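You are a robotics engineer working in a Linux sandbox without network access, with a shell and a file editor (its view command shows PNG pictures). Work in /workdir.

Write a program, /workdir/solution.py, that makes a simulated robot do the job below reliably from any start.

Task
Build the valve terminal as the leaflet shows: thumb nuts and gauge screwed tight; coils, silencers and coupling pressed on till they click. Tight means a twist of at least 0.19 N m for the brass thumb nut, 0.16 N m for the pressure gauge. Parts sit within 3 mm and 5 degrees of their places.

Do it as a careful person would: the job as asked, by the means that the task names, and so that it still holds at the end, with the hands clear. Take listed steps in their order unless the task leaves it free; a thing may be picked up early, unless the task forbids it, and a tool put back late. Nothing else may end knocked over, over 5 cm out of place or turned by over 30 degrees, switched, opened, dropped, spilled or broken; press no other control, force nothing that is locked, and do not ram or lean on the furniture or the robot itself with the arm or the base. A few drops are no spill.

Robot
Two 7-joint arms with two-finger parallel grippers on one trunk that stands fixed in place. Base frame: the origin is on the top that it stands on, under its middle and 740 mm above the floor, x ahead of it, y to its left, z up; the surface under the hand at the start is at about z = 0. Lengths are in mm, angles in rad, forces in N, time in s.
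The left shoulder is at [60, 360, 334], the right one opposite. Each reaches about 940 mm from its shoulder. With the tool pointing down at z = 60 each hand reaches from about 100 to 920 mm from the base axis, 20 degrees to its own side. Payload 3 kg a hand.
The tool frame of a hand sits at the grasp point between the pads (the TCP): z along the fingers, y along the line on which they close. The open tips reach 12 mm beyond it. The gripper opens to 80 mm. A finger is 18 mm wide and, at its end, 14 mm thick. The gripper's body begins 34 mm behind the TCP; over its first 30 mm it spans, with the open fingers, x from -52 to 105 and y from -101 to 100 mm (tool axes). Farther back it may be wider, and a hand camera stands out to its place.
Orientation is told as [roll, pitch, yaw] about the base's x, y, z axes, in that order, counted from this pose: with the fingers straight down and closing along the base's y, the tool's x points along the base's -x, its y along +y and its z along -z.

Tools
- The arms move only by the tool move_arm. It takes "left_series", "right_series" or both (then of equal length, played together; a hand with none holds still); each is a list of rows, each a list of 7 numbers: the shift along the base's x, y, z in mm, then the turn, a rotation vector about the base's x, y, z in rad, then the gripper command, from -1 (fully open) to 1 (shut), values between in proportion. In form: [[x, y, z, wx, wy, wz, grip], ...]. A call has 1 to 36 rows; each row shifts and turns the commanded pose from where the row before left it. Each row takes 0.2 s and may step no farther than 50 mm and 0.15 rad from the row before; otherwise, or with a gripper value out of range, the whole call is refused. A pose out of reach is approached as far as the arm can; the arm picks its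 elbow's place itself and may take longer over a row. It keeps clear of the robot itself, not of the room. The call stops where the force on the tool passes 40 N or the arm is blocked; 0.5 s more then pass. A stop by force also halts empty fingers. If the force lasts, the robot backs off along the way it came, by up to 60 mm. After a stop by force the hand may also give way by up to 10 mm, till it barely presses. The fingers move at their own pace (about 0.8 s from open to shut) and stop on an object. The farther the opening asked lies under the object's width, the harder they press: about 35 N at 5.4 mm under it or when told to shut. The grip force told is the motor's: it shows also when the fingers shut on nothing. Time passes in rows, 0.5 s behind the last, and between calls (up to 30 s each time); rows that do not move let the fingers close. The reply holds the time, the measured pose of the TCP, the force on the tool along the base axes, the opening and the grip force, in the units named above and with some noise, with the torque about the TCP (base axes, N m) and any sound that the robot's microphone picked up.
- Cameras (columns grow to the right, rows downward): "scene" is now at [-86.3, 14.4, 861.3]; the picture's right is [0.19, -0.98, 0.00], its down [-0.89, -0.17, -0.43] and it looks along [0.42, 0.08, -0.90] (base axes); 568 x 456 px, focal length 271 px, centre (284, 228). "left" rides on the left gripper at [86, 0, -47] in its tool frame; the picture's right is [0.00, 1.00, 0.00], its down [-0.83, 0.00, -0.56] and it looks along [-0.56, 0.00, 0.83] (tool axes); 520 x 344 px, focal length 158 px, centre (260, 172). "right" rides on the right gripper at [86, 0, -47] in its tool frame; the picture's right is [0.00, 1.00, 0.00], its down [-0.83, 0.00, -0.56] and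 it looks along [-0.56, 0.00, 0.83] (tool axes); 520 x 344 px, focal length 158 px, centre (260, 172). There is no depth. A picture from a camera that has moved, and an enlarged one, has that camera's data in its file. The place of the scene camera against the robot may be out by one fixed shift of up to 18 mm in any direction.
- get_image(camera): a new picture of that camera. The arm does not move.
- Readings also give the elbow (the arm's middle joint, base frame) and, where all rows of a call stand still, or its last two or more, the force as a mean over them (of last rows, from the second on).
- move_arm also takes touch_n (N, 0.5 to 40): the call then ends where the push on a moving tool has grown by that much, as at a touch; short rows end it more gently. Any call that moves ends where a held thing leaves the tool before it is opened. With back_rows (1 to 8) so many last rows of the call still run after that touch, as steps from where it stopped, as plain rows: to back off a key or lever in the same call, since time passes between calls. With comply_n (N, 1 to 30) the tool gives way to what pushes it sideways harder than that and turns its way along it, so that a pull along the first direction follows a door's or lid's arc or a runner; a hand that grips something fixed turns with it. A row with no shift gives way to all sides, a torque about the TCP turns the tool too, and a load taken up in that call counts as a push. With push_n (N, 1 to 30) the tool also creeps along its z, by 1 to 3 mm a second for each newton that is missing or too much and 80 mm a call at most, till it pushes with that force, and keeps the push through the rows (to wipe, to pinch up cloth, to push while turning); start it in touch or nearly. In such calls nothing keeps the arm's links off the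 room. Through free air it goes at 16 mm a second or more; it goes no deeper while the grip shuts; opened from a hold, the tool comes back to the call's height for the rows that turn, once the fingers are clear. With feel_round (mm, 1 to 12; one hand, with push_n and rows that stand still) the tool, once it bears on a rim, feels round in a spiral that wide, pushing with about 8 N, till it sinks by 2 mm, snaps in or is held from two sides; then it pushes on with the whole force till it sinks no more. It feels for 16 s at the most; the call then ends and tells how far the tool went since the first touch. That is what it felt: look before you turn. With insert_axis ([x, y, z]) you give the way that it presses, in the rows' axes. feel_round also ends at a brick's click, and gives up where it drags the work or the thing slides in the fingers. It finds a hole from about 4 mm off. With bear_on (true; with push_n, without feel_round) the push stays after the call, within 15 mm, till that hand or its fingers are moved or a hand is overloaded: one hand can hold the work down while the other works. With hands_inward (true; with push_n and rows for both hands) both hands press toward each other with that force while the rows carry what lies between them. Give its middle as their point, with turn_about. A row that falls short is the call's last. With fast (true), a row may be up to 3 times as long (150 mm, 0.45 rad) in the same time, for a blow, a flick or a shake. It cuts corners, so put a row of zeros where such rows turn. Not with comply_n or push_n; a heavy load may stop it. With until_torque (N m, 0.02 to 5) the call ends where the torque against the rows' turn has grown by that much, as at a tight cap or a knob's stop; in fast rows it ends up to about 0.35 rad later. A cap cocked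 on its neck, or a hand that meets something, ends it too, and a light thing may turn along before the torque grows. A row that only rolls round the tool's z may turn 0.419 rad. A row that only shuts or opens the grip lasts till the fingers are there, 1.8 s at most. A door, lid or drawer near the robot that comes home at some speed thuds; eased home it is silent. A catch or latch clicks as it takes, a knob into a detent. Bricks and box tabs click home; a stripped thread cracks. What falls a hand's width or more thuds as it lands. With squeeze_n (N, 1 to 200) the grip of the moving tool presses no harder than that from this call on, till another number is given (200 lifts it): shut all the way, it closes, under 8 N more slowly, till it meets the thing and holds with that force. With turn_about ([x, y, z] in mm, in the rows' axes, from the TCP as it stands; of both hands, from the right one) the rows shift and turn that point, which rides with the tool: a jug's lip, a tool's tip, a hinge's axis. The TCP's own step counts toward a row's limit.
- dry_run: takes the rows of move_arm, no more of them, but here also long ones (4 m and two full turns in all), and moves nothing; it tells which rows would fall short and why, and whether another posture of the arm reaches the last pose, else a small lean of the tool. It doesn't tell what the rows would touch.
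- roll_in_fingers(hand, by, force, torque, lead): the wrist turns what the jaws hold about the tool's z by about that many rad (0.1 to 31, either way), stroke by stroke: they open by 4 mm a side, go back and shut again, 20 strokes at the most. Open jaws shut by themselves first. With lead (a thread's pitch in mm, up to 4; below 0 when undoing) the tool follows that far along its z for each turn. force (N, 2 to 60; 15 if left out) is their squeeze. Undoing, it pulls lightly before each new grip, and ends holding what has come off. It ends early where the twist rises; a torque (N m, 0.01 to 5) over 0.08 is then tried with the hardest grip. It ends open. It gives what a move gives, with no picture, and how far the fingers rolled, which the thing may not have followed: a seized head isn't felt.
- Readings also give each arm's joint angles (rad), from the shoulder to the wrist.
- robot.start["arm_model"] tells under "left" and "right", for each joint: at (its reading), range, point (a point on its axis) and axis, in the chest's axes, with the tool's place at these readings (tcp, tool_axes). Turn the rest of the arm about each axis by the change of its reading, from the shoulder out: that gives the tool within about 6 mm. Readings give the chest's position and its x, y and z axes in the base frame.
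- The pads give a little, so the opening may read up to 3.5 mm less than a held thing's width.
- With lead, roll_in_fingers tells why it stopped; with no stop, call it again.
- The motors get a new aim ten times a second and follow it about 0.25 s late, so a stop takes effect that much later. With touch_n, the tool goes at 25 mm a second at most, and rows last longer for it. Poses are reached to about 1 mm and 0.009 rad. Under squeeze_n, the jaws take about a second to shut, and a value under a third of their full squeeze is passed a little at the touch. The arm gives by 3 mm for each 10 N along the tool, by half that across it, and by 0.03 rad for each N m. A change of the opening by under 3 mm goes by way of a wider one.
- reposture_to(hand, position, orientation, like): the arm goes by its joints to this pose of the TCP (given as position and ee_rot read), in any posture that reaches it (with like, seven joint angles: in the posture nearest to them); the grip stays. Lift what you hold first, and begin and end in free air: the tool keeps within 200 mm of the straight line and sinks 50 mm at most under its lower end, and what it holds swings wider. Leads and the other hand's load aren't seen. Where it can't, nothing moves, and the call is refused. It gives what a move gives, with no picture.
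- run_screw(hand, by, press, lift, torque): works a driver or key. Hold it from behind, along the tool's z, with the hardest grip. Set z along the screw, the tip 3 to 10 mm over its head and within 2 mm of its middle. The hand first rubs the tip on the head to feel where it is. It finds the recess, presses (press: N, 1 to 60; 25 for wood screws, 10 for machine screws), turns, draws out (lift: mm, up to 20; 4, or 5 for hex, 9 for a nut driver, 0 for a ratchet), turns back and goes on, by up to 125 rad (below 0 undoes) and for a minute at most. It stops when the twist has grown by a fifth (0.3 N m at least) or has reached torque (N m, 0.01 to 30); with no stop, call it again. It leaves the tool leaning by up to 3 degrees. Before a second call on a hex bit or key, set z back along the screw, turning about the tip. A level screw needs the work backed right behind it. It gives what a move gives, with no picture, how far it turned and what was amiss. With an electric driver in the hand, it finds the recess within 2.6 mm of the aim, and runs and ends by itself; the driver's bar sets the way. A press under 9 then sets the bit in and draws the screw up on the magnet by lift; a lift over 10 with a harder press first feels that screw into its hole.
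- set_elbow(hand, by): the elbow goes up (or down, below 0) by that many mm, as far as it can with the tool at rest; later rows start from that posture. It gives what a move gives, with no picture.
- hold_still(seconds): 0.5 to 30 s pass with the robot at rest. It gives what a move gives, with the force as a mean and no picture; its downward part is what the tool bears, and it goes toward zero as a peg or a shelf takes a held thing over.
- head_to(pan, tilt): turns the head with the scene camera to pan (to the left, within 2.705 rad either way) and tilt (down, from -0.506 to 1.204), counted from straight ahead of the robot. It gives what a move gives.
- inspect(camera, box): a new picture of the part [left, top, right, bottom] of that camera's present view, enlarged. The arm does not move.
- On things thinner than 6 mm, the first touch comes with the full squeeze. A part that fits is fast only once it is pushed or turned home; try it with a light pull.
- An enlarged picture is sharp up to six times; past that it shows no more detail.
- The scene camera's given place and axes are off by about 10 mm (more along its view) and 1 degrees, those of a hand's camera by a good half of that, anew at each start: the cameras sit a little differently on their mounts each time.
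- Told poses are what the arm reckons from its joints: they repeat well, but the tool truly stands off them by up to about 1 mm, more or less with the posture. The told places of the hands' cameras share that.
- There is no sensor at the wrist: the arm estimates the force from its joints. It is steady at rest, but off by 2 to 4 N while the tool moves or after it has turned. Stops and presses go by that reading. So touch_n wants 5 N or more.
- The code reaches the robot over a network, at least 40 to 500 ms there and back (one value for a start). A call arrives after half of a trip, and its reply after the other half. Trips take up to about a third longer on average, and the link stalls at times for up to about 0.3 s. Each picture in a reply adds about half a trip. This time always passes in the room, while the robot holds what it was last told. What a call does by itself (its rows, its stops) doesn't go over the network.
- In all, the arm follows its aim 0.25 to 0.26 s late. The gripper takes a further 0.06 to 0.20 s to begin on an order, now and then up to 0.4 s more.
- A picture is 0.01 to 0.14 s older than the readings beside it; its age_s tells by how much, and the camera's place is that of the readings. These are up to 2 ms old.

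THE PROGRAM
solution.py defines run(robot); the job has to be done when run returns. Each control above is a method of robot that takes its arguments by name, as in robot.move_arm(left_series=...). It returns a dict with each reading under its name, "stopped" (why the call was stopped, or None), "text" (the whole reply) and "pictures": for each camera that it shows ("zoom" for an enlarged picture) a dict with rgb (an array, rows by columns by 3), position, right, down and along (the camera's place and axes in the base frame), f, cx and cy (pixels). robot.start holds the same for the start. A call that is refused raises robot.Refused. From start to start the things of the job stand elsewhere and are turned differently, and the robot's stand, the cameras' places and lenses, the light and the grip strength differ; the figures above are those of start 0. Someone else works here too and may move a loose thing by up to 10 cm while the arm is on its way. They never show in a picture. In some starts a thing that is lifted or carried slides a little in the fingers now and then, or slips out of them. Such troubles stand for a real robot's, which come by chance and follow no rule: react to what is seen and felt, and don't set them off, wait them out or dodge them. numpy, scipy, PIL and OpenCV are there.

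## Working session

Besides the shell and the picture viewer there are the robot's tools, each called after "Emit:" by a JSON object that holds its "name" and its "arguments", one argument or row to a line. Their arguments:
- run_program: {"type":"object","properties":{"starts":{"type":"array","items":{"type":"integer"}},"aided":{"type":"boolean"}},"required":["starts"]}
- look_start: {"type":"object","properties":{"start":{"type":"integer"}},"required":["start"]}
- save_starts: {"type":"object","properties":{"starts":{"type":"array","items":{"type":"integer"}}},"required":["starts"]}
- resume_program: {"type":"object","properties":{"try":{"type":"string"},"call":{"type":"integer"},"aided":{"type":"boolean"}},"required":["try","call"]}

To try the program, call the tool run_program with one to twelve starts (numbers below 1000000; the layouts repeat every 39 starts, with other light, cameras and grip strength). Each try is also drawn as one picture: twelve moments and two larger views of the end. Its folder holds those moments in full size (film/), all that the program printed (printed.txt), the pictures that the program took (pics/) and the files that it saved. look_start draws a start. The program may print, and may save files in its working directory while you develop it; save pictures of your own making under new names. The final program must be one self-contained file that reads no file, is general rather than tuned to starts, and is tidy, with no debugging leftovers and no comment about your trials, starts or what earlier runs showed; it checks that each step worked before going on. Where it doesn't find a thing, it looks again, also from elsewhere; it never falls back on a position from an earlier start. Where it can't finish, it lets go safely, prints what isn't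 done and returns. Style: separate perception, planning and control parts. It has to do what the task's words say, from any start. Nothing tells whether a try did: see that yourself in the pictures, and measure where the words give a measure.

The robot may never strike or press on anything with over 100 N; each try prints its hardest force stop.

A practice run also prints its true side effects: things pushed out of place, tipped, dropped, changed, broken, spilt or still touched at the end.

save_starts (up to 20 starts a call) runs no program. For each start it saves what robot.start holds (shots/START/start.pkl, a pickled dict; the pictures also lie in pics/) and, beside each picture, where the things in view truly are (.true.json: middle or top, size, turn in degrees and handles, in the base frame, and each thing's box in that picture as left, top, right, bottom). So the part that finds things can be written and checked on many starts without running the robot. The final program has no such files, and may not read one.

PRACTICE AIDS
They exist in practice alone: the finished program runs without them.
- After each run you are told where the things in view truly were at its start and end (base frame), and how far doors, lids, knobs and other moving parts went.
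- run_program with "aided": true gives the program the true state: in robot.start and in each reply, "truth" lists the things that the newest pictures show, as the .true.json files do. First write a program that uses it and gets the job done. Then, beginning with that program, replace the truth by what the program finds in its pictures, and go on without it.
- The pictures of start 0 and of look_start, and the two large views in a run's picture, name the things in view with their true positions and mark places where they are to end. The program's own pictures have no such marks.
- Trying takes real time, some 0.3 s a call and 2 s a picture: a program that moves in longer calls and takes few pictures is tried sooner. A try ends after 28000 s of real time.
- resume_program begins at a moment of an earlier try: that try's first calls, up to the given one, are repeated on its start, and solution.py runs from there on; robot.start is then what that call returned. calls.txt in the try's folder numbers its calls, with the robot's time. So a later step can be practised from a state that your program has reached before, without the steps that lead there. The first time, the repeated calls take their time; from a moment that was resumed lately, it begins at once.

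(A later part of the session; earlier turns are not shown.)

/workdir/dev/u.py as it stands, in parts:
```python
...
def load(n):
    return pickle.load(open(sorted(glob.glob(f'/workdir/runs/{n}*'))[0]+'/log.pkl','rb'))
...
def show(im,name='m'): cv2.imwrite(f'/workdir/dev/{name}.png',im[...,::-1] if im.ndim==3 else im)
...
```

```bash
cd /workdir && cat src/d_planning.py && cat dev/xlib.py && cat dev/v.py dev/u.py
```

```text
# ======================================================================================================================
# Planning
# ======================================================================================================================

SIDES = {"right": -1, "left": 1}
SHOULDERS = {side: np.array([60.0, 360 * sign, 334]) for side, sign in SIDES.items()}
JOINT_LOW = np.array([-2.862, -1.728, -2.862, 0.47, -2.862, -0.576, -3.648])
JOINT_HIGH = np.array([2.862, 1.728, 2.862, 3.0, 2.862, 3.124, 2.077])
UPPER_ARM, FOREARM, WRIST = np.array([82.5, 0, 316]), np.array([-82.5, 0, 384]), np.array([-88.0, 0, 207])
# The robot's columns and its mast: place, height, true radius, and the distance that the robot keeps from each.
PILLARS = (((60, -360), 420, 74, 108), ((60, 360), 420, 74, 108), ((0, 0), 420, 36, 42))
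CLEAR_HEIGHT = 102.0  # above everything on the manifold and round it


def tool_pose(position, heading, lean=0.0):
    """The tool pointing down, its camera looking toward the heading; with a lean its body goes that way."""
    return pose(position, (0, 0, heading)) @ pose(turn=(0, lean + PI, 0))


def heading_of(tool):
    return bearing(tool[:3, 1]) - PI / 2


def about(axis, angles):
    """Rotation matrices about y (axis 1) or z (axis 2)."""
    first, second = (axis + 1) % 3, (axis + 2) % 3
    matrix = np.zeros((*np.shape(angles), 3, 3))
    matrix[..., axis, axis] = 1
    matrix[..., first, first] = matrix[..., second, second] = np.cos(angles)
    matrix[..., second, first] = np.sin(angles)
    matrix[..., first, second] = -matrix[..., second, first]
    return matrix


def rod(start, end, radius):
    """A cylinder between two points, as solids and their pose."""
    way = unit(end - start)
    turn = unit(np.cross((0, 0, 1), way) + 1e-7) * angle_between(way, (0, 0, 1))
    return [cylinder(radius, (0, norm(end - start)))], pose(start, turn)


MAST_SCREENS = [rod(np.zeros(3), np.array([-200.0, 0, 700]), 30),
                ([box((-70, 68), (-32, 32), (0, 200)), cylinder(60, (0, 20))], pose())]


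class Kinematics:
    """The links of one arm. The left one is the right one's mirror image."""

    def __init__(self, side):
        self.side, self.shoulder = side, SHOULDERS[side]
        self.mirror = np.diag([1.0, -SIDES[side], 1])

    def chain(self, joints):
        """The tool's pose, and a point on each joint's axis and that axis."""
        turns = list(itertools.accumulate((about(2 - k % 2, angle) for k, angle in enumerate(joints)), np.matmul))
        elbow = self.shoulder + self.mirror @ turns[2] @ UPPER_ARM
        wrist = elbow + self.mirror @ turns[3] @ FOREARM
        tool = pose(wrist + self.mirror @ turns[5] @ WRIST)
        tool[:3, :3] = self.mirror @ turns[6] @ self.mirror
        axes = np.array([turn[:, 2 - k % 2] for k, turn in enumerate(turns)]) @ self.mirror * self.mirror[1, 1]
        return tool, np.array([self.shoulder] * 3 + [elbow, wrist, wrist, tool[:3, 3]]), axes

    def screens(self, joints):
        """The links as they stand in a camera's way."""
        tool, points, axes = self.chain(joints)
        shoulder, elbow, wrist = points[2:5]
        foot = shoulder * (1, 1, 0)
        return [rod(foot, shoulder, 76), ([box((-160, 25), (-92, 92), (0, 12))], pose(foot)),
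                rod(shoulder - 135 * axes[1], shoulder + 135 * axes[1], 66), rod(shoulder, elbow, 90),
                rod(elbow - 115 * axes[3], elbow + 115 * axes[3], 66), rod(elbow, wrist, 95),
                rod(wrist, carried(tool, (0, 0, -207)), 70)]

    def postures(self, tool):
        """Joint angles that give a pose, and how awkward each posture is; the easiest first."""
        last = np.arange(JOINT_LOW[6], JOINT_HIGH[6], 0.04)
        hand = self.mirror @ tool[:3, :3] @ self.mirror @ about(2, -last)
        wrist = self.mirror @ (tool[:3, 3] - self.shoulder) - hand @ WRIST
        upper, fore = norm(UPPER_ARM), norm(FOREARM)
        bends = np.arctan2(UPPER_ARM[0], UPPER_ARM[2]) - np.arctan2(FOREARM[0], FOREARM[2])
        found = []
        with np.errstate(invalid="ignore"):
            q4 = np.arccos((np.sum(wrist ** 2, 1) - upper ** 2 - fore ** 2) / (2 * upper * fore)) + bends
            in_forearm, in_hand = FOREARM + about(1, -q4) @ UPPER_ARM, np.einsum("nij,ni->nj", hand, wrist)
            spread = np.arccos(in_forearm[:, 2] / np.hypot(in_hand[:, 0], in_hand[:, 2]))
            for wrist_sign in (1, -1):
                q6 = wrapped(wrist_sign * spread - np.arctan2(in_hand[:, 0], in_hand[:, 2]))
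                q5 = wrapped(bearing(in_forearm.T) - bearing(np.einsum("nij,nj->in", about(1, q6), in_hand)))
                arm = hand @ about(1, -q6) @ about(2, -q5) @ about(1, -q4)
                for sign in (1, -1):
                    found.append(np.c_[bearing(sign * arm[:, :, 2].T), sign * np.arccos(arm[:, 2, 2]),
                                       np.arctan2(sign * arm[:, 2, 1], -sign * arm[:, 2, 0]), q4, q5, q6, last,
                                       arm[:, 2] @ UPPER_ARM, wrist[:, 2]])
            joints, elbow_up, wrist_up = np.split(np.vstack(found), (7, 8), axis=1)
            room = np.minimum(joints - JOINT_LOW, JOINT_HIGH - joints)
            costs = (2 * np.maximum(0.5 - room, 0).sum(1) + np.abs(joints) @ (0.05, 0, 0.2, 0, 0.5, 0, 0)
                     + np.maximum(150 - elbow_up[:, 0], 0) / 60)
            usable = np.flatnonzero((room.min(1) > 0.08) & (elbow_up[:, 0] > -40) & (wrist_up[:, 0] > -200))
        order = usable[np.argsort(costs[usable])]
        return joints[order], costs[order]

    def strain(self, tools):
        """How awkward the easiest posture is, at the worst of some poses."""
        return max(min(self.postures(tool)[1], default=np.inf) for tool in tools)

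    def glide(self, joints, tools):
        """The posture after following poses with the least motion of the joints. None if one reaches its end."""
        joints = np.array(joints, float)
        for goal in tools:
            for _ in range(2):
                tool, points, axes = self.chain(joints)
                slopes = np.vstack([np.cross(axes, tool[:3, 3] - points).T / 300, axes.T])
                shift, turn = difference(tool, goal)
                joints += slopes.T @ np.linalg.solve(slopes @ slopes.T + 1e-4 * np.eye(6), np.r_[shift / 300, turn])
            if norm(shift) > 15 or np.minimum(joints - JOINT_LOW, JOINT_HIGH - joints).min() < 0.02:
                return None
        return joints

    def polar(self, tool):
        """Radius and bearing of the tool about the arm's column."""
        offset = tool[:2, 3] - self.shoulder[:2]
        return norm(offset), bearing(offset)

    def place(self, radius, azimuth, z):
        return self.shoulder * (1, 1, 0) + radius * level(azimuth) + (0, 0, z)


class Room:
    """What the hand has to keep clear of: the table, the robot's pillars and the given things."""

    HAND_POINTS = np.vstack([surface(solid, 25) for solid in HAND_BODY])

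    def __init__(self, things):
        self.points = np.vstack([thing.points() for thing in things] + [np.zeros((0, 3))])

    def near(self, point, radius, above=-1.0):
        room = Room([])
        room.points = self.points[(norm(self.points[:, :2] - point[:2], axis=1) < radius) & (self.points[:, 2] > above)]
        return room

    def gap(self, solids, frame):
        """The distance of solids from the things, counted up to 30 mm."""
        points = carried(inv(frame), self.points)
        low = np.min([solid.middle - solid.half for solid in solids], 0) - 30
        high = np.max([solid.middle + solid.half for solid in solids], 0) + 30
        return gaps(solids, points[((points > low) & (points < high)).all(1)]).min(initial=30.0)

    def clearance(self, tool, opening, load=None):
        """The distance of the hand, and of the load that it holds, from the things.

        It is below zero also where they are in the table or too near the robot.
        """
        body = carried(tool, self.HAND_POINTS)
        rest = carried(tool, finger_corners(opening))
        if min(body[:, 2].min() - 2, rest[:, 2].min()) < 0.7:
            return -1.0
        clearance = self.gap(HAND_BODY + fingers(opening), tool)
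        if load:
            rest = np.vstack([rest, carried(tool, load.points()[::7])])
            clearance = min(clearance, self.gap(load.kind.solids, tool @ load.pose))
        for place, height, radius, berth in PILLARS:
            for points, least in ((body, berth), (rest, radius)):
                if ((norm(points[:, :2] - place, axis=1) < least) & (points[:, 2] < height)).any():
                    return -1.0
        return clearance

    def is_free(self, tools, opening, load, margin=8.0):
        return all(self.near(tool[:3, 3], 330, 60).clearance(tool, opening, load) > margin for tool in tools)


def finger_corners(opening):
    return np.vstack([solid.middle + CORNERS * solid.half for solid in fingers(opening)])


def lifted(tool, load=None, height=CLEAR_HEIGHT):
    """The pose straight above at which the hand and its load hang no lower than a height."""
    points = [Room.HAND_POINTS, finger_corners(80)] + ([load.points()] if load else [])
    return raised(tool, max(height - carried(tool, np.vstack(points))[:, 2].min(), 0))


def through(start, tools, step=45.0):
    """Closely spaced poses on the straight ways from the start through some poses."""
    return [each for a, b in zip([start, *tools], tools) for each in between(a, b, step)]


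def route(arm, start, goal, turn, bulge=0.0, rise=0.0, turning=(0, 1)):
    """Poses that swing round the arm's column from start to goal while the tool turns about the vertical.

    The way bulges outward and rises by so much in its middle; the tool turns during the given share of it.
    """
    (first, begin), (last, end) = arm.polar(start), arm.polar(goal)
    leaning = difference(start, moved(goal, turn=(0, 0, -turn)))[1]
    length = np.hypot((end - begin) * max(first, last), last - first) + abs(goal[2, 3] - start[2, 3])
    count = int(max((length + 3 * abs(bulge) + 3 * rise) / 45,
                    (abs(turn) + norm(leaning)) / 0.14 / (turning[1] - turning[0]))) + 1
    tools = []
    for share in np.arange(1, count + 1) / count:
        hump, turned = min(3 * share, 1, 3 - 3 * share), ramp(share, *turning)
        tool = spin(turn * turned) @ pose(turn=leaning * turned) @ start
        tool[:3, 3] = arm.place(first + (last - first) * share + bulge * hump, begin + (end - begin) * share,
                                start[2, 3] + (goal[2, 3] - start[2, 3]) * share + rise * hump)
        tools.append(tool)
    return tools


def routes(arm, joints, start, goal, then, room, opening, load):
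    """Free ways to the goal that the arm can follow from its posture, and on through the poses that come then."""
    shortest = wrapped(heading_of(goal) - heading_of(start))
    ending = through(goal, then)
    for turn in (shortest, shortest - np.copysign(2 * PI, shortest)):
        for rise, bulge in itertools.product((0, 130), (0, -70, 70, -150, 150)):
            if arm.glide(joints, route(arm, start, goal, turn, bulge, rise) + ending) is None:
                if rise:
                    break
                continue
            for turning in ((0, 1), (0.4, 1), (0, 0.6), (0.3, 0.7)):
                tools = route(arm, start, goal, turn, bulge, rise, turning)
                if room.is_free(tools[:-1], opening, load) and arm.glide(joints, tools + ending) is not None:
                    yield tools
                    break


def stagings(arm, goal, then, load):
    """Poses in free air, each with a posture from which the arm gets to the goal and through what comes then."""
    high = lifted(goal, load, CLEAR_HEIGHT + 55)
    radius, azimuth = arm.polar(high)
    staging = high.copy()
    if radius > 360:
        inward = min(-SIDES[arm.side] * azimuth, 0.95)
        staging[:3, 3] = arm.place(360, -SIDES[arm.side] * inward, high[2, 3])
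        staging = moved(staging, turn=(0, 0, arm.polar(staging)[1] - azimuth))
    way_back = route(arm, goal, staging, wrapped(heading_of(staging) - heading_of(goal)))
    tried = []
    for joints in arm.postures(goal)[0]:
        if all(np.abs(joints - other).max() > 0.35 for other in tried):
            tried.append(joints)
            staged = arm.glide(joints, way_back)
            if staged is not None and arm.glide(joints, through(goal, then)) is not None:
                yield staging, staged


# A way to hold a thing: the tool's pose, the width between the pads, and the thing in the tool's frame.
Grasp = namedtuple("Grasp", "tool width load")
# A pose of the tool at which it takes or leaves a thing, the opening of the fingers there, and the cost of both.
Visit = namedtuple("Visit", "cost tool opening")


def as_held(thing, tool):
    """The thing in the tool's frame. A round thing's own turn tells nothing, so its y is laid along the tool's."""
    frame = inv(tool) @ thing.pose
    if thing.kind.period == 0:
        frame = frame @ spin(bearing(frame[1, :2]) - PI / 2)
    return Thing(thing.kind, frame, thing.match)


def skew(load):
    """The angle by which the tool leans against the axis of its load."""
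    return angle_between(load.pose[:3, 2], (0, 0, -1))


def grasps(thing, leans):
    """Ways to take a thing with the pads closing level, and with the tool leaning by the given angles."""
    part, upright = thing.kind, thing.tilt() < 0.3
    if part.period:
        ways = [(bearing(thing.pose[:3, axis]), width) for axis, width in part.widths.items()
                if abs(thing.pose[2, axis]) < 0.5]
    else:
        bearings = np.arange(12) * PI / 12 if abs(thing.pose[2, 2]) > 0.99 else [bearing(thing.pose[:3, 2]) + PI / 2]
        ways = [(way, part.widths[1]) for way in bearings]
    core = carried(thing.pose, (0, 0, np.mean(part.zone)))
    floor = max(thing.points()[:, 2].min(), 0)
    top = carried(thing.pose, [(0, 0, z) for z in part.zone])[:, 2].max() + (8 if part.period and not upright else 0)
    for (way, width), side, lean in itertools.product(ways, (-1, 1), leans):
        tool = tool_pose(core, way + side * PI / 2, lean)
        if upright and lean == 0:
            tools = [moved(tool, carried(thing.pose, (0, 0, hold)) - core) for hold in part.holds]
        else:
            tool = moved(tool, -3 * tool[:3, 2])
            tip = carried(tool, finger_corners(width))[:, 2].min()
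            lift = max(floor + 1.2 - tip, 4 - carried(tool, Room.HAND_POINTS)[:, 2].min(), 0)
            tools = [raised(tool, lift)] if tip + lift < top - 2.5 else []
        for tool in tools:
            if gaps(HAND_BODY, carried(inv(tool), thing.points())).min() > 3:
                yield Grasp(tool, width, as_held(thing, tool))


def visit(room, tool, width, plays):
    """How the hand best stands at a pose, with one of the given plays between each pad and the thing."""
    best = Visit(np.inf, tool, width)
    for play in plays:
        clearance = room.clearance(tool, width + 2 * play)
        cost = max(10 - clearance, 0) ** 2 / 8 + (plays[0] - play) / 3
        if clearance > 1.0 and cost < best.cost:
            best = Visit(cost, tool, width + 2 * play)
        if clearance > 10:
            break
    return best


def seatings(room, step, load, width):
    """The ways in which the hand can stand with its load on the seat; the room is in the manifold's frame."""
    part = step.part
    if skew(load) > (0.3 if part.fixing == "lay" else 1.1):
        return []
    room = room.near(step.seat[:3, 3], 250, above=MANIFOLD_TOP + 1 if skew(load) < 0.3 else -1.0)
    visits = []
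    for angle in np.arange(0, 2 * PI - 0.01, part.period or PI / 8):
        tool = step.seat @ spin(angle) @ inv(load.pose)
        visits.append(visit(room, tool, width, (4, 2.5)))
    return [each for each in visits if each.cost < np.inf]


def lookouts(arm, point, heading, room):
    """Poses from which the hand's camera looks at a point on the table, the handiest first."""
    options = []
    for way, (back, height) in itertools.product(np.arange(12) * PI / 6, ((20, 150), (110, 170), (200, 220))):
        tool = tool_pose((*(point - back * level(way))[:2], height), way)
        cost = arm.strain([tool]) + 0.5 * abs(wrapped(way - heading)) + back / 70
        eye = carried(tool, (86, 0, -47))
        sight = eye + np.linspace(0, 0.8, 12)[:, None] * (point - eye)
        if cost < np.inf and all(norm(sight[:, :2] - pillar[0], axis=1).min() > pillar[2] + 15 for pillar in PILLARS):
            options.append((cost, tool))
    for cost, tool in sorted(options, key=lambda option: option[0]):
        if room.is_free([tool], 80, None, margin=20):
            yield cost, tool


import numpy as np, pickle, time
from scipy.spatial.transform import Rotation as Rot
R0=np.diag([-1.,1,-1])
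def ori(yaw=0,pitch=0,roll=0): return Rot.from_euler('xyz',[roll,pitch,yaw]).as_matrix()@R0
class X:
    def __init__(s,robot):
        s.r=robot; s.last=dict(robot.start); s.g={'left':-1,'right':-1}; s.log=[]
    def upd(s,r):
        for k,v in r.items(): s.last[k]=v
        return r
    def pose(s,h):
        return np.array(s.last[h+'_position'],float), Rot.from_euler('xyz',s.last[h+'_ee_rot']).as_matrix()@R0
    def rows(s,h,p,R,step=40,g=None,rs=0.13):
        p0,Ra=s.pose(h)
        if R is None: R=Ra
        d=np.array(p,float)-p0; w=Rot.from_matrix(R@Ra.T).as_rotvec()
        n=int(max(1,np.ceil(np.linalg.norm(d)/step),np.ceil(np.linalg.norm(w)/rs)))
        if g is not None: s.g[h]=g
        return [[*map(float,d/n),*map(float,w/n),float(s.g[h])]]*n
    def mv(s,h,rows,**k):
        t=time.time(); t0=s.last['time_s']
        r=s.upd(s.r.move_arm(**{h+'_series':rows},**k))
        s.pr(h,r,f'n={len(rows)} real={time.time()-t:.1f} sim={r["time_s"]-t0:.1f}')
        return r
    def pr(s,h,r,x=''):
        extra=[l for l in r['text'].split('\n') if not l.startswith(('left_','right_','chest','head pan','time_s','left joints','right joints','stops so'))]
        print(h[0],r[h+'_position'],r[h+'_ee_rot'],'F',r[h+'_force'],'T',r[h+'_wrist_torque'],'o',r[h+'_opening'],r[h+'_gripper_force'],bool(r['stopped']),extra,x)
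    def go(s,h,p,R=None,step=40,g=None,hold=0,**k):
        rows=s.rows(h,p,R,step,g)+[[0,0,0,0,0,0,float(s.g[h])]]*hold
        return s.mv(h,rows,**k)
    def grip(s,h,mm,n=1,**k):
        s.g[h]=1-mm/40.
        return s.mv(h,[[0,0,0,0,0,0,s.g[h]]]*n,**k)
    def pic(s,cam,box=None,tag=''):
        t=time.time()
        r=s.r.get_image(camera=cam) if box is None else s.r.inspect(camera=cam,box=[int(b) for b in box])
        p=dict(list(r['pictures'].values())[0]); p['cam']=cam; p['tag']=tag; p['box']=box
        p['poses']={h:s.pose(h) for h in ('left','right')}; p['truth']=r.get('truth')
        p['q']={h:s.last[h+'_joint angles'] for h in ('left','right')}
        p['open']={h:s.last[h+'_opening'] for h in ('left','right')}
        s.log.append(p)
        return p
    def campose(s,h):
        p,R=s.pose(h); a=np.array([-0.5624,0,0.8269]); d=np.array([-0.8269,0,-0.5624])
        return p+R@[85.3,0,-47.5],R@[0,1,0],R@d,R@a
    def look(s,h,pt,zoom,tag=''):
        c,r,d,a=s.campose(h); v=np.array(pt)-c
        u=260+158*(v@r)/(v@a); w=172+158*(v@d)/(v@a); W=520/zoom; H=344/zoom
        l=np.clip(u-W/2,0,520-W); t=np.clip(w-H/2,0,344-H)
        return s.pic(h,[l,t,l+W,t+H],tag)
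    def save(s): pickle.dump(s.log,open('log.pkl','wb'))

import sys
rad=np.radians
class Y(X):
    B=np.array([355.3,-100,0])
    def fine(x,h,p,R):
        x.go(h,p,R,hold=2); x.go(h,p,R,hold=1)
    def far(x,h,p,yaw):
        y0=x.last[h+'_ee_rot'][2]
        if abs(yaw-y0)>2.5: x.go(h,(np.array(p)+x.pose(h)[0])/2,ori((yaw+y0)/2))
        x.go(h,p,ori(yaw))
    def pick(x,h,xy,z,yaw,w,tag):
        print('== pick',tag)
        x.g[h]=1-(w+16)/40
        x.far(h,[*xy,130],yaw); x.fine(h,[*xy,z+30],ori(yaw)); x.go(h,[*xy,z],ori(yaw),step=15,hold=1)
        x.grip(h,0); x.go(h,[*xy,140],ori(yaw),step=25); x.look(h,x.pose(h)[0]-[0,0,10],3,tag)
    def over(x,h,xy,z,yaw):
        xy=x.B[:2]+xy; x.far(h,[*xy,140],yaw); x.fine(h,[*xy,z],ori(yaw))
    def release(x,h,w,tag):
        p=x.pose(h)[0]
        x.grip(h,w+8); x.look(h,p-[0,0,15],3,tag+' set'); x.go(h,[*p[:2],140],None)
    def tr(x,n,h='right'):
        x.look(h,x.pose(h)[0]-[0,0,15],3,n)
        print('TRUE',len(x.log)-1,[ (t['centre'],t['yaw'],t['tilt'],t['foot_top_z']) for t in x.log[-1]['truth'] if n in t['name'] and t['centre'][2]>24])
import sys,time,glob
from u import load,show,grid,cam,pickle
for f in sorted(glob.glob('/workdir/src/[a-f]_*.py')): exec(compile(open(f).read(),f,'exec'))
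def draw(im,view,thing,col=(255,0,255),sc=1,label=True):
    eye=carried(inv(thing.pose),view.pose[:3,3])
    P=carried(inv(view.pose)@thing.pose,expected_edges(thing.kind,eye,.05)[0]) if thing.kind is not CLUTTER else carried(inv(view.pose),thing.points()[::5])
    P=P[P[:,2]>1]
    if not len(P): return
    uv=(view.centre+view.focal*P[:,:2]/P[:,2:]+.5)*sc-.5
    for u,v in np.round(uv).astype(int):
        if 0<=u<im.shape[1] and 0<=v<im.shape[0]: im[v,u]=col
    if label: cv2.putText(im,f'{thing.kind.name.split()[-1]} {thing.match:.2f}'+(f' t{thing.tilt():.1f}' if thing.tilt()>.1 else ''),(int(uv[:,0].min()),int(uv[:,1].max())+10),0,.38,(255,0,0),1,cv2.LINE_AA)
def desc(t): return f'{t.kind.name.split()[-1]}({t.middle[0]:.1f},{t.middle[1]:.1f},{t.middle[2]:.1f} y{np.degrees(bearing(t.pose[:3,0])):.1f} t{np.degrees(t.tilt()):.1f} m{t.match:.2f})'
PAL=np.array([(170,170,170),(0,0,0),(255,220,0),(0,200,0),(255,0,0),(0,80,255)],float)
def cls(sh): return np.einsum('k...,kc->...c',sh,PAL).astype(np.uint8)
import pickle,cv2,numpy as np,glob
from scipy.spatial.transform import Rotation as Rot
from scipy.optimize import least_squares
np.set_printoptions(precision=3,suppress=True,linewidth=170)
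def load(n):
    return pickle.load(open(sorted(glob.glob(f'/workdir/runs/{n}*'))[0]+'/log.pkl','rb'))
def axes(p): return np.array([p['right'],p['down'],p['along']]).T
def proj(p,P):
    v=(np.asarray(P,float)-p['position'])@axes(p)
    return np.stack([p['cx']+p['f']*v[...,0]/v[...,2]-0.5,p['cy']+p['f']*v[...,1]/v[...,2]-0.5],-1)
def ray(p,uv):
    uv=np.asarray(uv,float)
    return np.stack([(uv[...,0]+0.5-p['cx'])/p['f'],(uv[...,1]+0.5-p['cy'])/p['f'],np.ones(uv.shape[:-1])],-1)@axes(p).T
def onz(p,uv,z):
    d=ray(p,uv); return p['position']+d*((z-p['position'][2])/d[...,2:3])
def ortho(p,c,half,z,res):
    xs=c[0]+half[0]-np.arange(0,2*half[0],res); ys=c[1]+half[1]-np.arange(0,2*half[1],res)
    X,Y=np.meshgrid(xs,ys,indexing='ij'); uv=proj(p,np.stack([X,Y,X*0+z],-1)).astype(np.float32)
    return cv2.remap(p['rgb'],uv[...,0],uv[...,1],cv2.INTER_CUBIC)
def show(im,name='m'): cv2.imwrite(f'/workdir/dev/{name}.png',im[...,::-1] if im.ndim==3 else im)
def grid(ims,cols):
    H=max(i.shape[0] for i in ims);W=max(i.shape[1] for i in ims)
    out=[]
    for i in ims:
        a=np.zeros((H,W,3),np.uint8); a[:i.shape[0],:i.shape[1]]=i if i.ndim==3 else i[...,None]; out.append(a)
    while len(out)%cols: out.append(out[0]*0)
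    return np.vstack([np.hstack(out[i:i+cols]) for i in range(0,len(out),cols)])
def cam(p,e,dz=0):
    A=axes(p); q=dict(p); A2=A@Rot.from_rotvec(e[3:6]).as_matrix()
    q['position']=p['position']+A@e[:3]+[0,0,dz]; q['right'],q['down'],q['along']=A2.T; return q
def planeview(p,o,ex,ey,w,h,res):
    "o = centre, ex = picture right, ey = picture down"
    X,Y=np.meshgrid(np.arange(-w/2,w/2,res),np.arange(-h/2,h/2,res))
    P=np.array(o,float)+X[...,None]*np.array(ex,float)+Y[...,None]*np.array(ey,float)
    uv=proj(p,P).astype(np.float32); return cv2.remap(p['rgb'],uv[...,0],uv[...,1],cv2.INTER_CUBIC)
def ticks(im,res,step=10,x0=0,y0=0,sy=1):
    im=im.copy();H,W=im.shape[:2];ov=im.copy()
    for k in range(-100,100):
        x=int(round(W/2+(k*step-x0)/res)); y=int(round(H/2+sy*(k*step-y0)/res))
        if 0<=x<W: cv2.line(ov,(x,0),(x,H),(255,0,0),1); cv2.putText(im,str(k*step),(x+1,10),0,0.35,(255,255,0));cv2.putText(ov,str(k*step),(x+1,10),0,0.35,(255,255,0))
        if 0<=y<H: cv2.line(ov,(0,y),(W,y),(255,0,0),1); cv2.putText(im,str(k*step),(1,y-1),0,0.35,(255,255,0));cv2.putText(ov,str(k*step),(1,y-1),0,0.35,(255,255,0))
    return cv2.addWeighted(im,0.75,ov,0.25,0)
def stitch(ps):
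    q=dict(ps[0]); z=q['f']/158
    W=int(round(ps[0]['cx']-ps[-1]['cx']))+520; H=int(round(ps[0]['cy']-ps[-1]['cy']))+344
    im=np.zeros((H,W,3),np.uint8)
    for p in ps:
        x=int(round(q['cx']-p['cx']));y=int(round(q['cy']-p['cy'])); im[y:y+344,x:x+520]=p['rgb']
    q['rgb']=im; return q
```

```bash
cd /workdir && cat solution.py && cat dev/p1.py dev/p2.py dev/p5.py && ls runs/010_start0 runs/010_start0/* | head -80; ls shots/0 shots/0/pics; cat shots/0/pics/*scene*.true.json | head -60
```

```text
import numpy as np, pickle, time
from scipy.spatial.transform import Rotation as Rot
R0=np.diag([-1.,1,-1])
def ori(yaw=0,pitch=0,roll=0): return Rot.from_euler('xyz',[roll,pitch,yaw]).as_matrix()@R0
class X:
    def __init__(s,robot):
        s.r=robot; s.last=dict(robot.start); s.g={'left':-1,'right':-1}; s.log=[]
    def upd(s,r):
        for k,v in r.items(): s.last[k]=v
        return r
    def pose(s,h):
        return np.array(s.last[h+'_position'],float), Rot.from_euler('xyz',s.last[h+'_ee_rot']).as_matrix()@R0
    def rows(s,h,p,R,step=40,g=None,rs=0.13):
        p0,Ra=s.pose(h)
        if R is None: R=Ra
        d=np.array(p,float)-p0; w=Rot.from_matrix(R@Ra.T).as_rotvec()
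        n=int(max(1,np.ceil(np.linalg.norm(d)/step),np.ceil(np.linalg.norm(w)/rs)))
        if g is not None: s.g[h]=g
        return [[*map(float,d/n),*map(float,w/n),float(s.g[h])]]*n
    def mv(s,h,rows,**k):
        t=time.time(); t0=s.last['time_s']
        r=s.upd(s.r.move_arm(**{h+'_series':rows},**k))
        s.pr(h,r,f'n={len(rows)} real={time.time()-t:.1f} sim={r["time_s"]-t0:.1f}')
        return r
    def pr(s,h,r,x=''):
        extra=[l for l in r['text'].split('\n') if not l.startswith(('left_','right_','chest','head pan','time_s','left joints','right joints','stops so'))]
        print(h[0],r[h+'_position'],r[h+'_ee_rot'],'F',r[h+'_force'],'T',r[h+'_wrist_torque'],'o',r[h+'_opening'],r[h+'_gripper_force'],bool(r['stopped']),extra,x)
    def go(s,h,p,R=None,step=40,g=None,hold=0,**k):
        rows=s.rows(h,p,R,step,g)+[[0,0,0,0,0,0,float(s.g[h])]]*hold
        return s.mv(h,rows,**k)
    def grip(s,h,mm,n=1,**k):
        s.g[h]=1-mm/40.
        return s.mv(h,[[0,0,0,0,0,0,s.g[h]]]*n,**k)
    def pic(s,cam,box=None,tag=''):
        t=time.time()
        r=s.r.get_image(camera=cam) if box is None else s.r.inspect(camera=cam,box=[int(b) for b in box])
        p=dict(list(r['pictures'].values())[0]); p['cam']=cam; p['tag']=tag; p['box']=box
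        p['poses']={h:s.pose(h) for h in ('left','right')}; p['truth']=r.get('truth')
        p['q']={h:s.last[h+'_joint angles'] for h in ('left','right')}
        p['open']={h:s.last[h+'_opening'] for h in ('left','right')}
        s.log.append(p)
        return p
    def campose(s,h):
        p,R=s.pose(h); a=np.array([-0.5624,0,0.8269]); d=np.array([-0.8269,0,-0.5624])
        return p+R@[85.3,0,-47.5],R@[0,1,0],R@d,R@a
    def look(s,h,pt,zoom,tag=''):
        c,r,d,a=s.campose(h); v=np.array(pt)-c
        u=260+158*(v@r)/(v@a); w=172+158*(v@d)/(v@a); W=520/zoom; H=344/zoom
        l=np.clip(u-W/2,0,520-W); t=np.clip(w-H/2,0,344-H)
        return s.pic(h,[l,t,l+W,t+H],tag)
    def save(s): pickle.dump(s.log,open('log.pkl','wb'))

import sys
rad=np.radians
class Y(X):
    B=np.array([355.3,-100,0])
    def fine(x,h,p,R):
        x.go(h,p,R,hold=2); x.go(h,p,R,hold=1)
    def far(x,h,p,yaw):
        y0=x.last[h+'_ee_rot'][2]
        if abs(yaw-y0)>2.5: x.go(h,(np.array(p)+x.pose(h)[0])/2,ori((yaw+y0)/2))
        x.go(h,p,ori(yaw))
    def pick(x,h,xy,z,yaw,w,tag):
        print('== pick',tag)
        x.g[h]=1-(w+16)/40
        x.far(h,[*xy,130],yaw); x.fine(h,[*xy,z+30],ori(yaw)); x.go(h,[*xy,z],ori(yaw),step=15,hold=1)
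        x.grip(h,0); x.go(h,[*xy,140],ori(yaw),step=25); x.look(h,x.pose(h)[0]-[0,0,10],3,tag)
    def over(x,h,xy,z,yaw):
        xy=x.B[:2]+xy; x.far(h,[*xy,140],yaw); x.fine(h,[*xy,z],ori(yaw))
    def release(x,h,w,tag):
        p=x.pose(h)[0]
        x.grip(h,w+8); x.look(h,p-[0,0,15],3,tag+' set'); x.go(h,[*p[:2],140],None)
    def tr(x,n,h='right'):
        x.look(h,x.pose(h)[0]-[0,0,15],3,n)
        print('TRUE',len(x.log)-1,[ (t['centre'],t['yaw'],t['tilt'],t['foot_top_z']) for t in x.log[-1]['truth'] if n in t['name'] and t['centre'][2]>24])
import sys
def run(robot):
    sys.stdout=open('out.txt','w')
    x=X(robot)
    try:
        for h,s in(('left',1),('right',-1)):
            x.go(h,[430,s*700,320],ori(s*.7)); x.go(h,[20,s*930,320],ori(s*1.64)); print(x.last[h+'_joint angles'],x.last[h+'_elbow'])
            print(x.upd(robot.reposture_to(hand=h,position=[20,s*930,320],orientation=[0,0,s*1.64],like=[-1.64,.1,0,1.9,0,1.1,0]))[h+'_joint angles'])
        robot.head_to(pan=0,tilt=1.2); x.pic('scene')
        def ok(h,p,R):
            p0,Ra=x.pose(h)
            t=robot.dry_run(**{h+'_series':[[*map(float,np.array(p)-p0),*map(float,Rot.from_matrix(R@Ra.T).as_rotvec()),0.]]})['text']
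            return 'every row' in t or 'another posture' in t
        def edge(h,c,az,z,tilt,off,lo=80,hi=240):
            t=time.time();a=np.radians(az)
            for i in range(5):
                r=(lo+hi)/2
                R=ori(a+np.radians(off)+(np.pi if tilt<0 else 0),np.radians(tilt))
                if ok(h,[c[0]+r*np.cos(a),c[1]+r*np.sin(a),z],R): hi=r
                else: lo=r
            print(h,c,'az',az,'z',z,'tilt',tilt,'off',off,'r',hi,round(time.time()-t,1),flush=True)
        F=(60,-360)
        for h in('right','left'):
            for az in(0,50,90):
                for tilt,off in((-28,0),(0,0),(0,90),(0,180),(25,0),(50,0),(50,45),(50,-45),(60,0),(-28,45),(-28,-45)):
                    edge(h,F,az,18,tilt,off)
        for tilt in(50,65,-38): edge('right',F,0,38,tilt,0)
        for az in(0,-90):
            for tilt,off in((0,0),(0,90),(0,180),(30,0)): edge('right',(0,0),az,24,tilt,off,40,200)
    finally: x.save(); sys.stdout.flush()
from v import *
L=load('004')
print([(i,p['tag'],p['f'],np.round(p['poses']['right'][0])) for i,p in enumerate(L[:16])])
for idx in ([i for i in range(16) if L[i]['f']<200],[i for i in range(16) if L[i]['f']>200]):
    t=time.time()
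    V=[View(L[i],np.eye(4),[(fingers(80)+HAND_BODY[:1],pose(L[i]['poses']['right'][0])@np.block([[L[i]['poses']['right'][1],np.zeros((3,1))],[np.zeros((1,3)),1]]))]) for i in idx]
    S=[find_manifold([v],(200,-80),(460,280),(-.03,0,.03)) for v in V]
    print([s and desc(s) for s in S],time.time()-t)
    k=[i for i,s in enumerate(S) if s]
    for kk in (k,k[:4],k[-4:]):
        for v in V: v.pose=v.told
        c,m,a=calibrate([V[i] for i in kk],[S[i].pose for i in kk],S[k[0]].pose,30)
        print(*difference(np.eye(4),c),m[:3,3],bearing(m[:3,0]),a,time.time()-t)
from v import *
B={0:(355,100),3:(355,-100),9:(355,50),14:(355,-400)}
out=[]
for s in B:
    L=load(f'010_start{s}')[1:9]; t=time.time()
    scr=list(MAST_SCREENS)
    for h in SIDES: scr+=Kinematics(h).screens(L[0]['q'][h])
    V=[View(p,np.eye(4),scr) for p in L]; print('views',time.time()-t)
    m=find_manifold(V,(100,-650),(560,450),np.arange(-3,4)*.03); print(m and desc(m),time.time()-t)
    c,m2,a=calibrate(V,[m.pose]*len(V),pose((*B[s],0)),.01); print(*difference(np.eye(4),c),a,time.time()-t)
    G=Ground(V,(-60,B[s][1]-550),(B[s][0]+380,B[s][1]+550)); print('ground',time.time()-t)
    lf=find_leaflet(G,m2); print(lf and (desc(lf),lf.pose[:3,3]-m2[:3,3]),time.time()-t)
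    M=Thing(MANIFOLD,m2);G.explain(M)
    if lf: G.explain(lf)
    F=[f[0] for f in G.recognise(PARTS+(HOLDER,CAP))]; print(' '.join(desc(f) for f in F if f.kind in(VALVE,CLUTTER,BAR)),len(F),time.time()-t)
    im=np.zeros((*G.shape,3),np.uint8);P=G.point(np.moveaxis(np.indices(G.shape),0,-1))
    for v in V:
        c,sh=v.sample(P); im[sh]=np.clip(c[sh]*150,0,255)
    for th in F+[M]+([lf] if lf else []):
        cells,met,_=G.render(th); e=cv2.morphologyEx((met+1).astype(np.uint8),cv2.MORPH_GRADIENT,np.ones((2,2)))>0; im[tuple(cells[e].T)]=(255,0,255)
    im=np.ascontiguousarray(im[::-1,::-1])
    for th in F:
        r,c=np.array(G.shape)-(th.middle[:2]-G.low)/G.CELL; cv2.putText(im,f'{th.kind.name.split()[-1]} {th.match:.2f} t{th.tilt():.1f}',(int(c)-30,int(r)+22),0,.38,(255,255,0),1,cv2.LINE_AA)
    out.append(im)
show(grid(out,2))
from v import *
def tool(p):
    T=pose(p['poses'][p['cam']][0]);T[:3,:3]=p['poses'][p['cam']][1];return T
L=load('009'); C=pose([2.26,-2.35,1.12],[.0055,.0025,.002]); out=[]
for p in L[:16]:
    t=time.time(); v=View(p,C,[(fingers(80)+HAND_BODY[:1],tool(p))])
    d=v.pose[:3,:3]@[260-v.centre[0],172-v.centre[1],v.focal]; c=v.pose[:3,3]-d*v.pose[2,3]/d[2]
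    G=Ground([v],c-130,c+130); im=p['rgb'].copy()
    for f in G.recognise(PARTS+(HOLDER,CAP)):
        if f[0].kind in PARTS:
            r=[fit_pose([v],x,(5,5,.2,.003,.003,.2)) for x in f]
            print(p['tag'],[(round(float(a.match),2),desc(b)) for a,b in zip(f,r)]); b=max(r,key=lambda x:x.match); draw(im,v,b); print('   free',desc(fit_pose([v],b,(5,5,5,.1,.1,.2))))
    out.append(im)
show(cv2.resize(grid(out,4),None,fx=.85,fy=.85,interpolation=cv2.INTER_AREA))
runs/010_start0/calls.txt
runs/010_start0/film.png
runs/010_start0/log.pkl
runs/010_start0/out.txt
runs/010_start0/printed.txt
runs/010_start0/solution.py

runs/010_start0:
calls.txt
film
film.png
log.pkl
out.txt
pics
printed.txt
solution.py

runs/010_start0/film:
00_0s.png
01_0s.png
02_8s.png
03_8s.png
04_8s.png
05_8s.png
06_13s.png
07_13s.png
08_13s.png
09_13s.png
10_15s.png
11_15s.png

runs/010_start0/pics:
000_left.json
000_left.png
000_right.json
000_right.png
000_scene.json
000_scene.png
007_scene.json
007_scene.png
008_zoom.json
008_zoom.png
009_zoom.json
009_zoom.png
010_zoom.json
010_zoom.png
011_zoom.json
011_zoom.png
012_zoom.json
012_zoom.png
013_zoom.json
013_zoom.png
014_zoom.json
014_zoom.png
015_zoom.json
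015_zoom.png
016_zoom.json
016_zoom.png
017_zoom.json
017_zoom.png
018_zoom.json
018_zoom.png
shots/0:
pics
start.pkl

shots/0/pics:
000_left.json
000_left.png
000_left.true.json
000_right.json
000_right.png
000_right.true.json
000_scene.json
000_scene.png
000_scene.true.json
{"time_s": 0.0, "things": [{"name": "seal plate", "centre": [280.0, 303.0, 12.0], "size": [24.0, 56.0, 4.0], "yaw": -83.0, "tilt": 0, "foot_top_z": [10.0, 14.0], "box": [217, 214, 227, 229]}, {"name": "solenoid valve", "centre": [216.0, 9.0, 26.0], "size": [24.0, 56.0, 51.0], "yaw": -21.0, "tilt": 0, "foot_top_z": [0.0, 51.0], "box": [294, 244, 313, 261]}, {"name": "seal plate", "centre": [274.0, 363.0, 12.0], "size": [24.0, 56.0, 4.0], "yaw": -96.0, "tilt": 0, "foot_top_z": [10.0, 14.0], "box": [198, 212, 211, 228]}, {"name": "solenoid valve", "centre": [423.0, 148.0, 26.0], "size": [24.0, 56.0, 51.0], "yaw": 143.0, "tilt": 0, "foot_top_z": [0.0, 51.0], "box": [266, 185, 282, 200]}, {"name": "seal plate", "centre": [277.0, 408.0, 12.0], "size": [24.0, 56.0, 4.0], "yaw": -88.0, "tilt": 0, "foot_top_z": [10.0, 14.0], "box": [188, 209, 199, 225]}, {"name": "blanking block", "centre": [547.0, 404.0, 14.0], "size": [24.0, 56.0, 28.0], "yaw": -99.0, "tilt": 0, "foot_top_z": [0.0, 28.0], "box": [209, 148, 222, 165]}, {"name": "seal plate", "centre": [284.0, 463.0, 12.0], "size": [24.0, 56.0, 4.0], "yaw": -87.0, "tilt": 0, "foot_top_z": [10.0, 14.0], "box": [173, 205, 184, 219]}, {"name": "solenoid valve", "centre": [398.0, 501.0, 26.0], "size": [24.0, 56.0, 51.0], "yaw": -82.0, "tilt": 0, "foot_top_z": [0.0, 51.0], "box": [173, 174, 185, 192]}, {"name": "clamp bar", "centre": [555.0, -171.0, 4.0], "size": [240.0, 16.0, 8.0], "yaw": 27.0, "tilt": 0, "foot_top_z": [0.0, 8.0], "box": [349, 153, 379, 206]}, {"name":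 "brass thumb nut", "centre": [461.0, 31.0, 8.0], "size": [25.0, 25.0, 15.0], "yaw": -10.0, "tilt": 0, "foot_top_z": [0.0, 15.0], "box": [304, 186, 311, 193]}, {"name": "brass thumb nut", "centre": [379.0, -118.0, 8.0], "size": [25.0, 25.0, 15.0], "yaw": 164.0, "tilt": 0, "foot_top_z": [0.0, 15.0], "box": [342, 212, 350, 220]}, {"name": "valve coil", "centre": [467.0, 251.0, 14.0], "size": [25.0, 25.0, 27.0], "yaw": -45.0, "tilt": 0, "foot_top_z": [0.0, 27.0], "box": [246, 175, 253, 184]}, {"name": "valve coil", "centre": [190.0, 92.0, 14.0], "size": [25.0, 25.0, 27.0], "yaw": 84.0, "tilt": 0, "foot_top_z": [0.0, 27.0], "box": [273, 251, 281, 260]}, {"name": "valve coil", "centre": [398.0, 354.0, 14.0], "size": [25.0, 25.0, 27.0], "yaw": -144.0, "tilt": 0, "foot_top_z": [0.0, 27.0], "box": [214, 186, 222, 195]}, {"name": "pressure gauge", "centre": [150.0, -127.0, 17.0], "size": [36.0, 36.0, 33.0], "yaw": 122.0, "tilt": 0, "foot_top_z": [0.0, 33.0], "box": [337, 272, 349, 285]}, {"name": "silencer", "centre": [95.0, -226.0, 23.0], "size": [18.0, 18.0, 45.0], "yaw": 143.0, "tilt": 0, "foot_top_z": [0.0, 45.0], "box": [370, 299, 379, 306]}]}
```

View /workdir/dev/m.png

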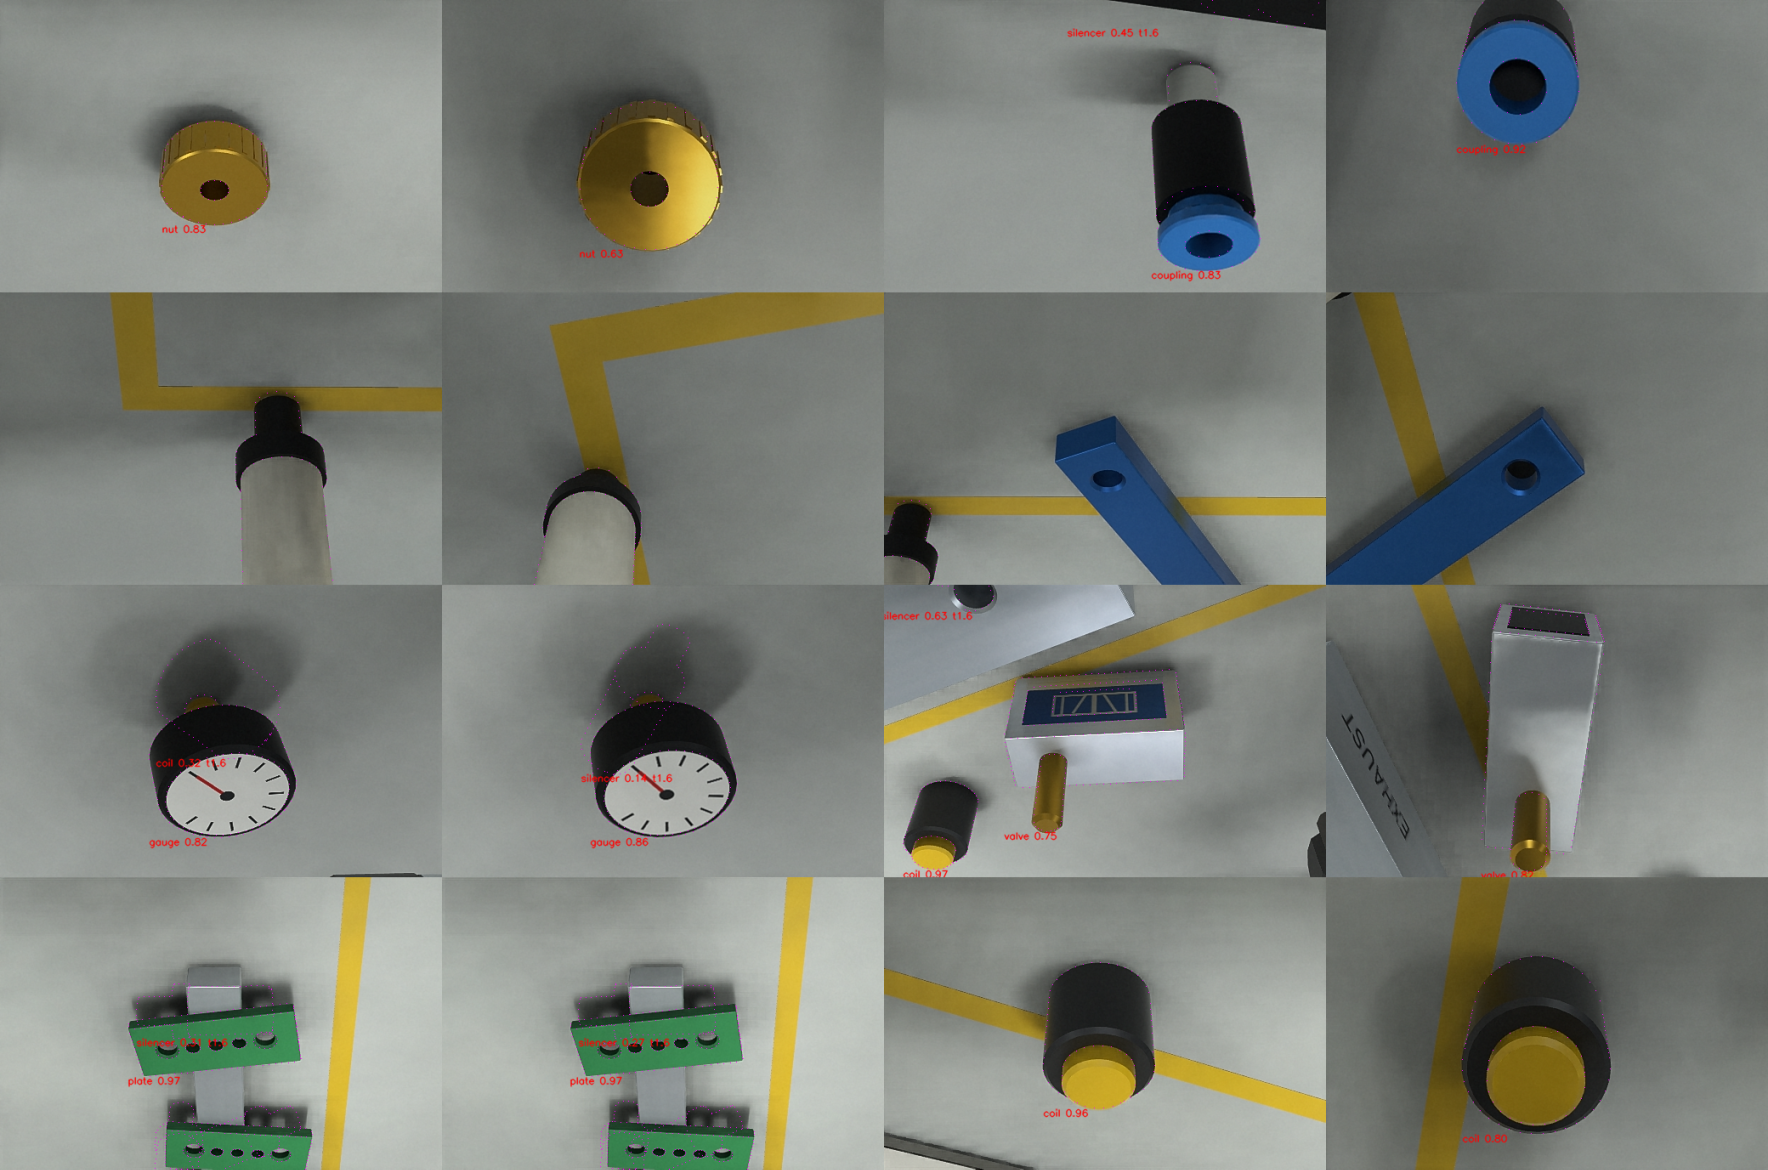

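View /workdir/start0/pics/000_scene.png

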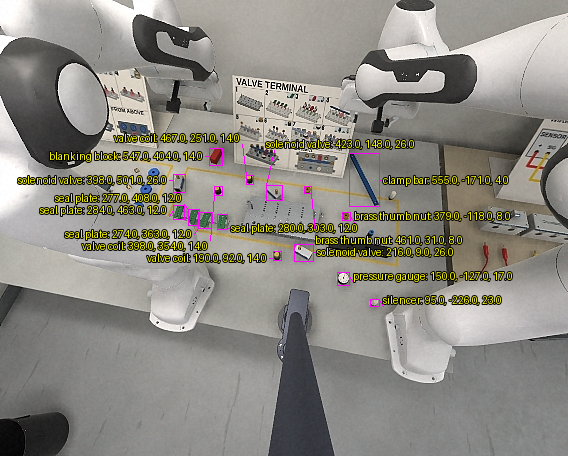

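```bash
cd /workdir/dev && cat > lay.py <<'E'
import json,glob,numpy as np
B={0:(355,100),18:(355,100),1:(355,0),2:(355,0),7:(355,0),3:(355,-100),8:(355,-100),13:(355,-100),4:(305,-100),5:(305,0),6:(355,-200),12:(355,-200),9:(355,50),10:(355,-300),11:(355,-150),14:(355,-400),19:(355,-400),15:(255,-150),16:(305,-50),17:(355,-50)}
def truth(s):
    T={}
    for f in glob.glob(f'/workdir/shots/{s}/pics/*.true.json'):
        for t in json.load(open(f))['things']:
            if 'centre' in t: T[(t['name'],*t['centre'])]=t
    return list(T.values())
E
python -c "
from lay import *
import collections,pickle
N=collections.defaultdict(list)
for s in range(20):
    T=truth(s); st=pickle.load(open(f'/workdir/shots/{s}/start.pkl','rb'))
    print(s,len(T),st['left_position'],st['right_position'],[(t['name'].split()[-1],int(t['centre'][0]-B[s][0]),int(t['centre'][1]-B[s][1])) for t in T if abs(t['centre'][1]-B[s][1])>430 or t['centre'][0]-B[s][0]>200])
    for t in T: N[t['name']].append(np.array(t['centre'][:2])-B[s])
for k,v in N.items(): print(k,len(v),np.min(v,0),np.max(v,0))
"
python -c "
from u import *
show(np.hstack([cv2.resize(load(f'010_start{s}')[0]['rgb'],None,fx=1.6,fy=1.6,interpolation=cv2.INTER_CUBIC) for s in (0,14)]))"
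```

```text
0 16 [529.1, 413.3, 273.1] [542.4, -116.9, 289.6] []
1 16 [470.8, 253.6, 290.8] [624.8, -303.4, 280.1] []
2 16 [514.8, 433.3, 313.6] [558.9, -57.8, 339.5] [('valve', 204, 295), ('valve', 46, 436)]
3 16 [496.4, 243.7, 320.0] [540.4, -266.6, 335.3] [('valve', -106, 431)]
4 16 [525.1, 73.2, 359.4] [502.7, -420.3, 302.9] []
5 16 [542.1, 407.3, 278.2] [664.9, -161.8, 344.6] [('cap', 75, 515)]
6 16 [509.2, 67.0, 331.4] [447.6, -335.6, 323.5] [('coil', -56, 436), ('gauge', 242, -230)]
7 16 [500.8, 169.3, 348.3] [531.1, -312.3, 372.6] []
8 16 [639.7, 230.3, 348.1] [491.2, -234.5, 351.5] []
9 16 [475.0, 474.7, 280.6] [526.7, 0.0, 305.8] []
10 16 [532.4, -87.5, 346.8] [393.2, -555.1, 381.6] []
11 16 [512.6, 192.3, 284.5] [615.4, -313.1, 328.5] [('leaflet', 299, 9)]
12 16 [620.7, -52.8, 307.4] [349.1, -396.9, 371.7] []
13 16 [613.8, 237.8, 320.9] [543.8, -331.7, 366.7] [('valve', 201, 334), ('gauge', 244, -260)]
14 16 [629.3, -34.0, 274.1] [384.9, -491.4, 314.7] [('cap', 75, 515)]
15 16 [606.2, 19.4, 365.6] [421.1, -507.2, 363.1] [('valve', 113, 449)]
16 16 [527.5, 187.9, 352.9] [656.7, -203.1, 305.6] []
17 16 [631.4, 193.1, 347.6] [623.0, -285.1, 295.9] [('bar', -59, -441), ('coil', 31, 453)]
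18 16 [472.6, 468.1, 337.1] [517.7, -27.3, 289.5] []
19 16 [516.6, -104.5, 338.8] [326.7, -462.3, 319.7] []
seal plate 80 [-83. 192.] [-66. 369.]
solenoid valve 60 [-303.  -91.] [204. 449.]
blanking block 19 [-311.  168.] [192. 430.]
clamp bar 19 [-181. -441.] [200. 135.]
brass thumb nut 37 [-263. -407.] [170. 176.]
valve coil 59 [-267. -100.] [186. 453.]
pressure gauge 17 [-232. -399.] [244.  33.]
silencer 25 [-260. -326.] [151. 123.]
cylinder cap 2 [ 75. 515.] [ 75. 515.]
valve leaflet 1 [299.   9.] [299.   9.]
hose coupling 1 [ 85. -81.] [ 85. -81.]
```

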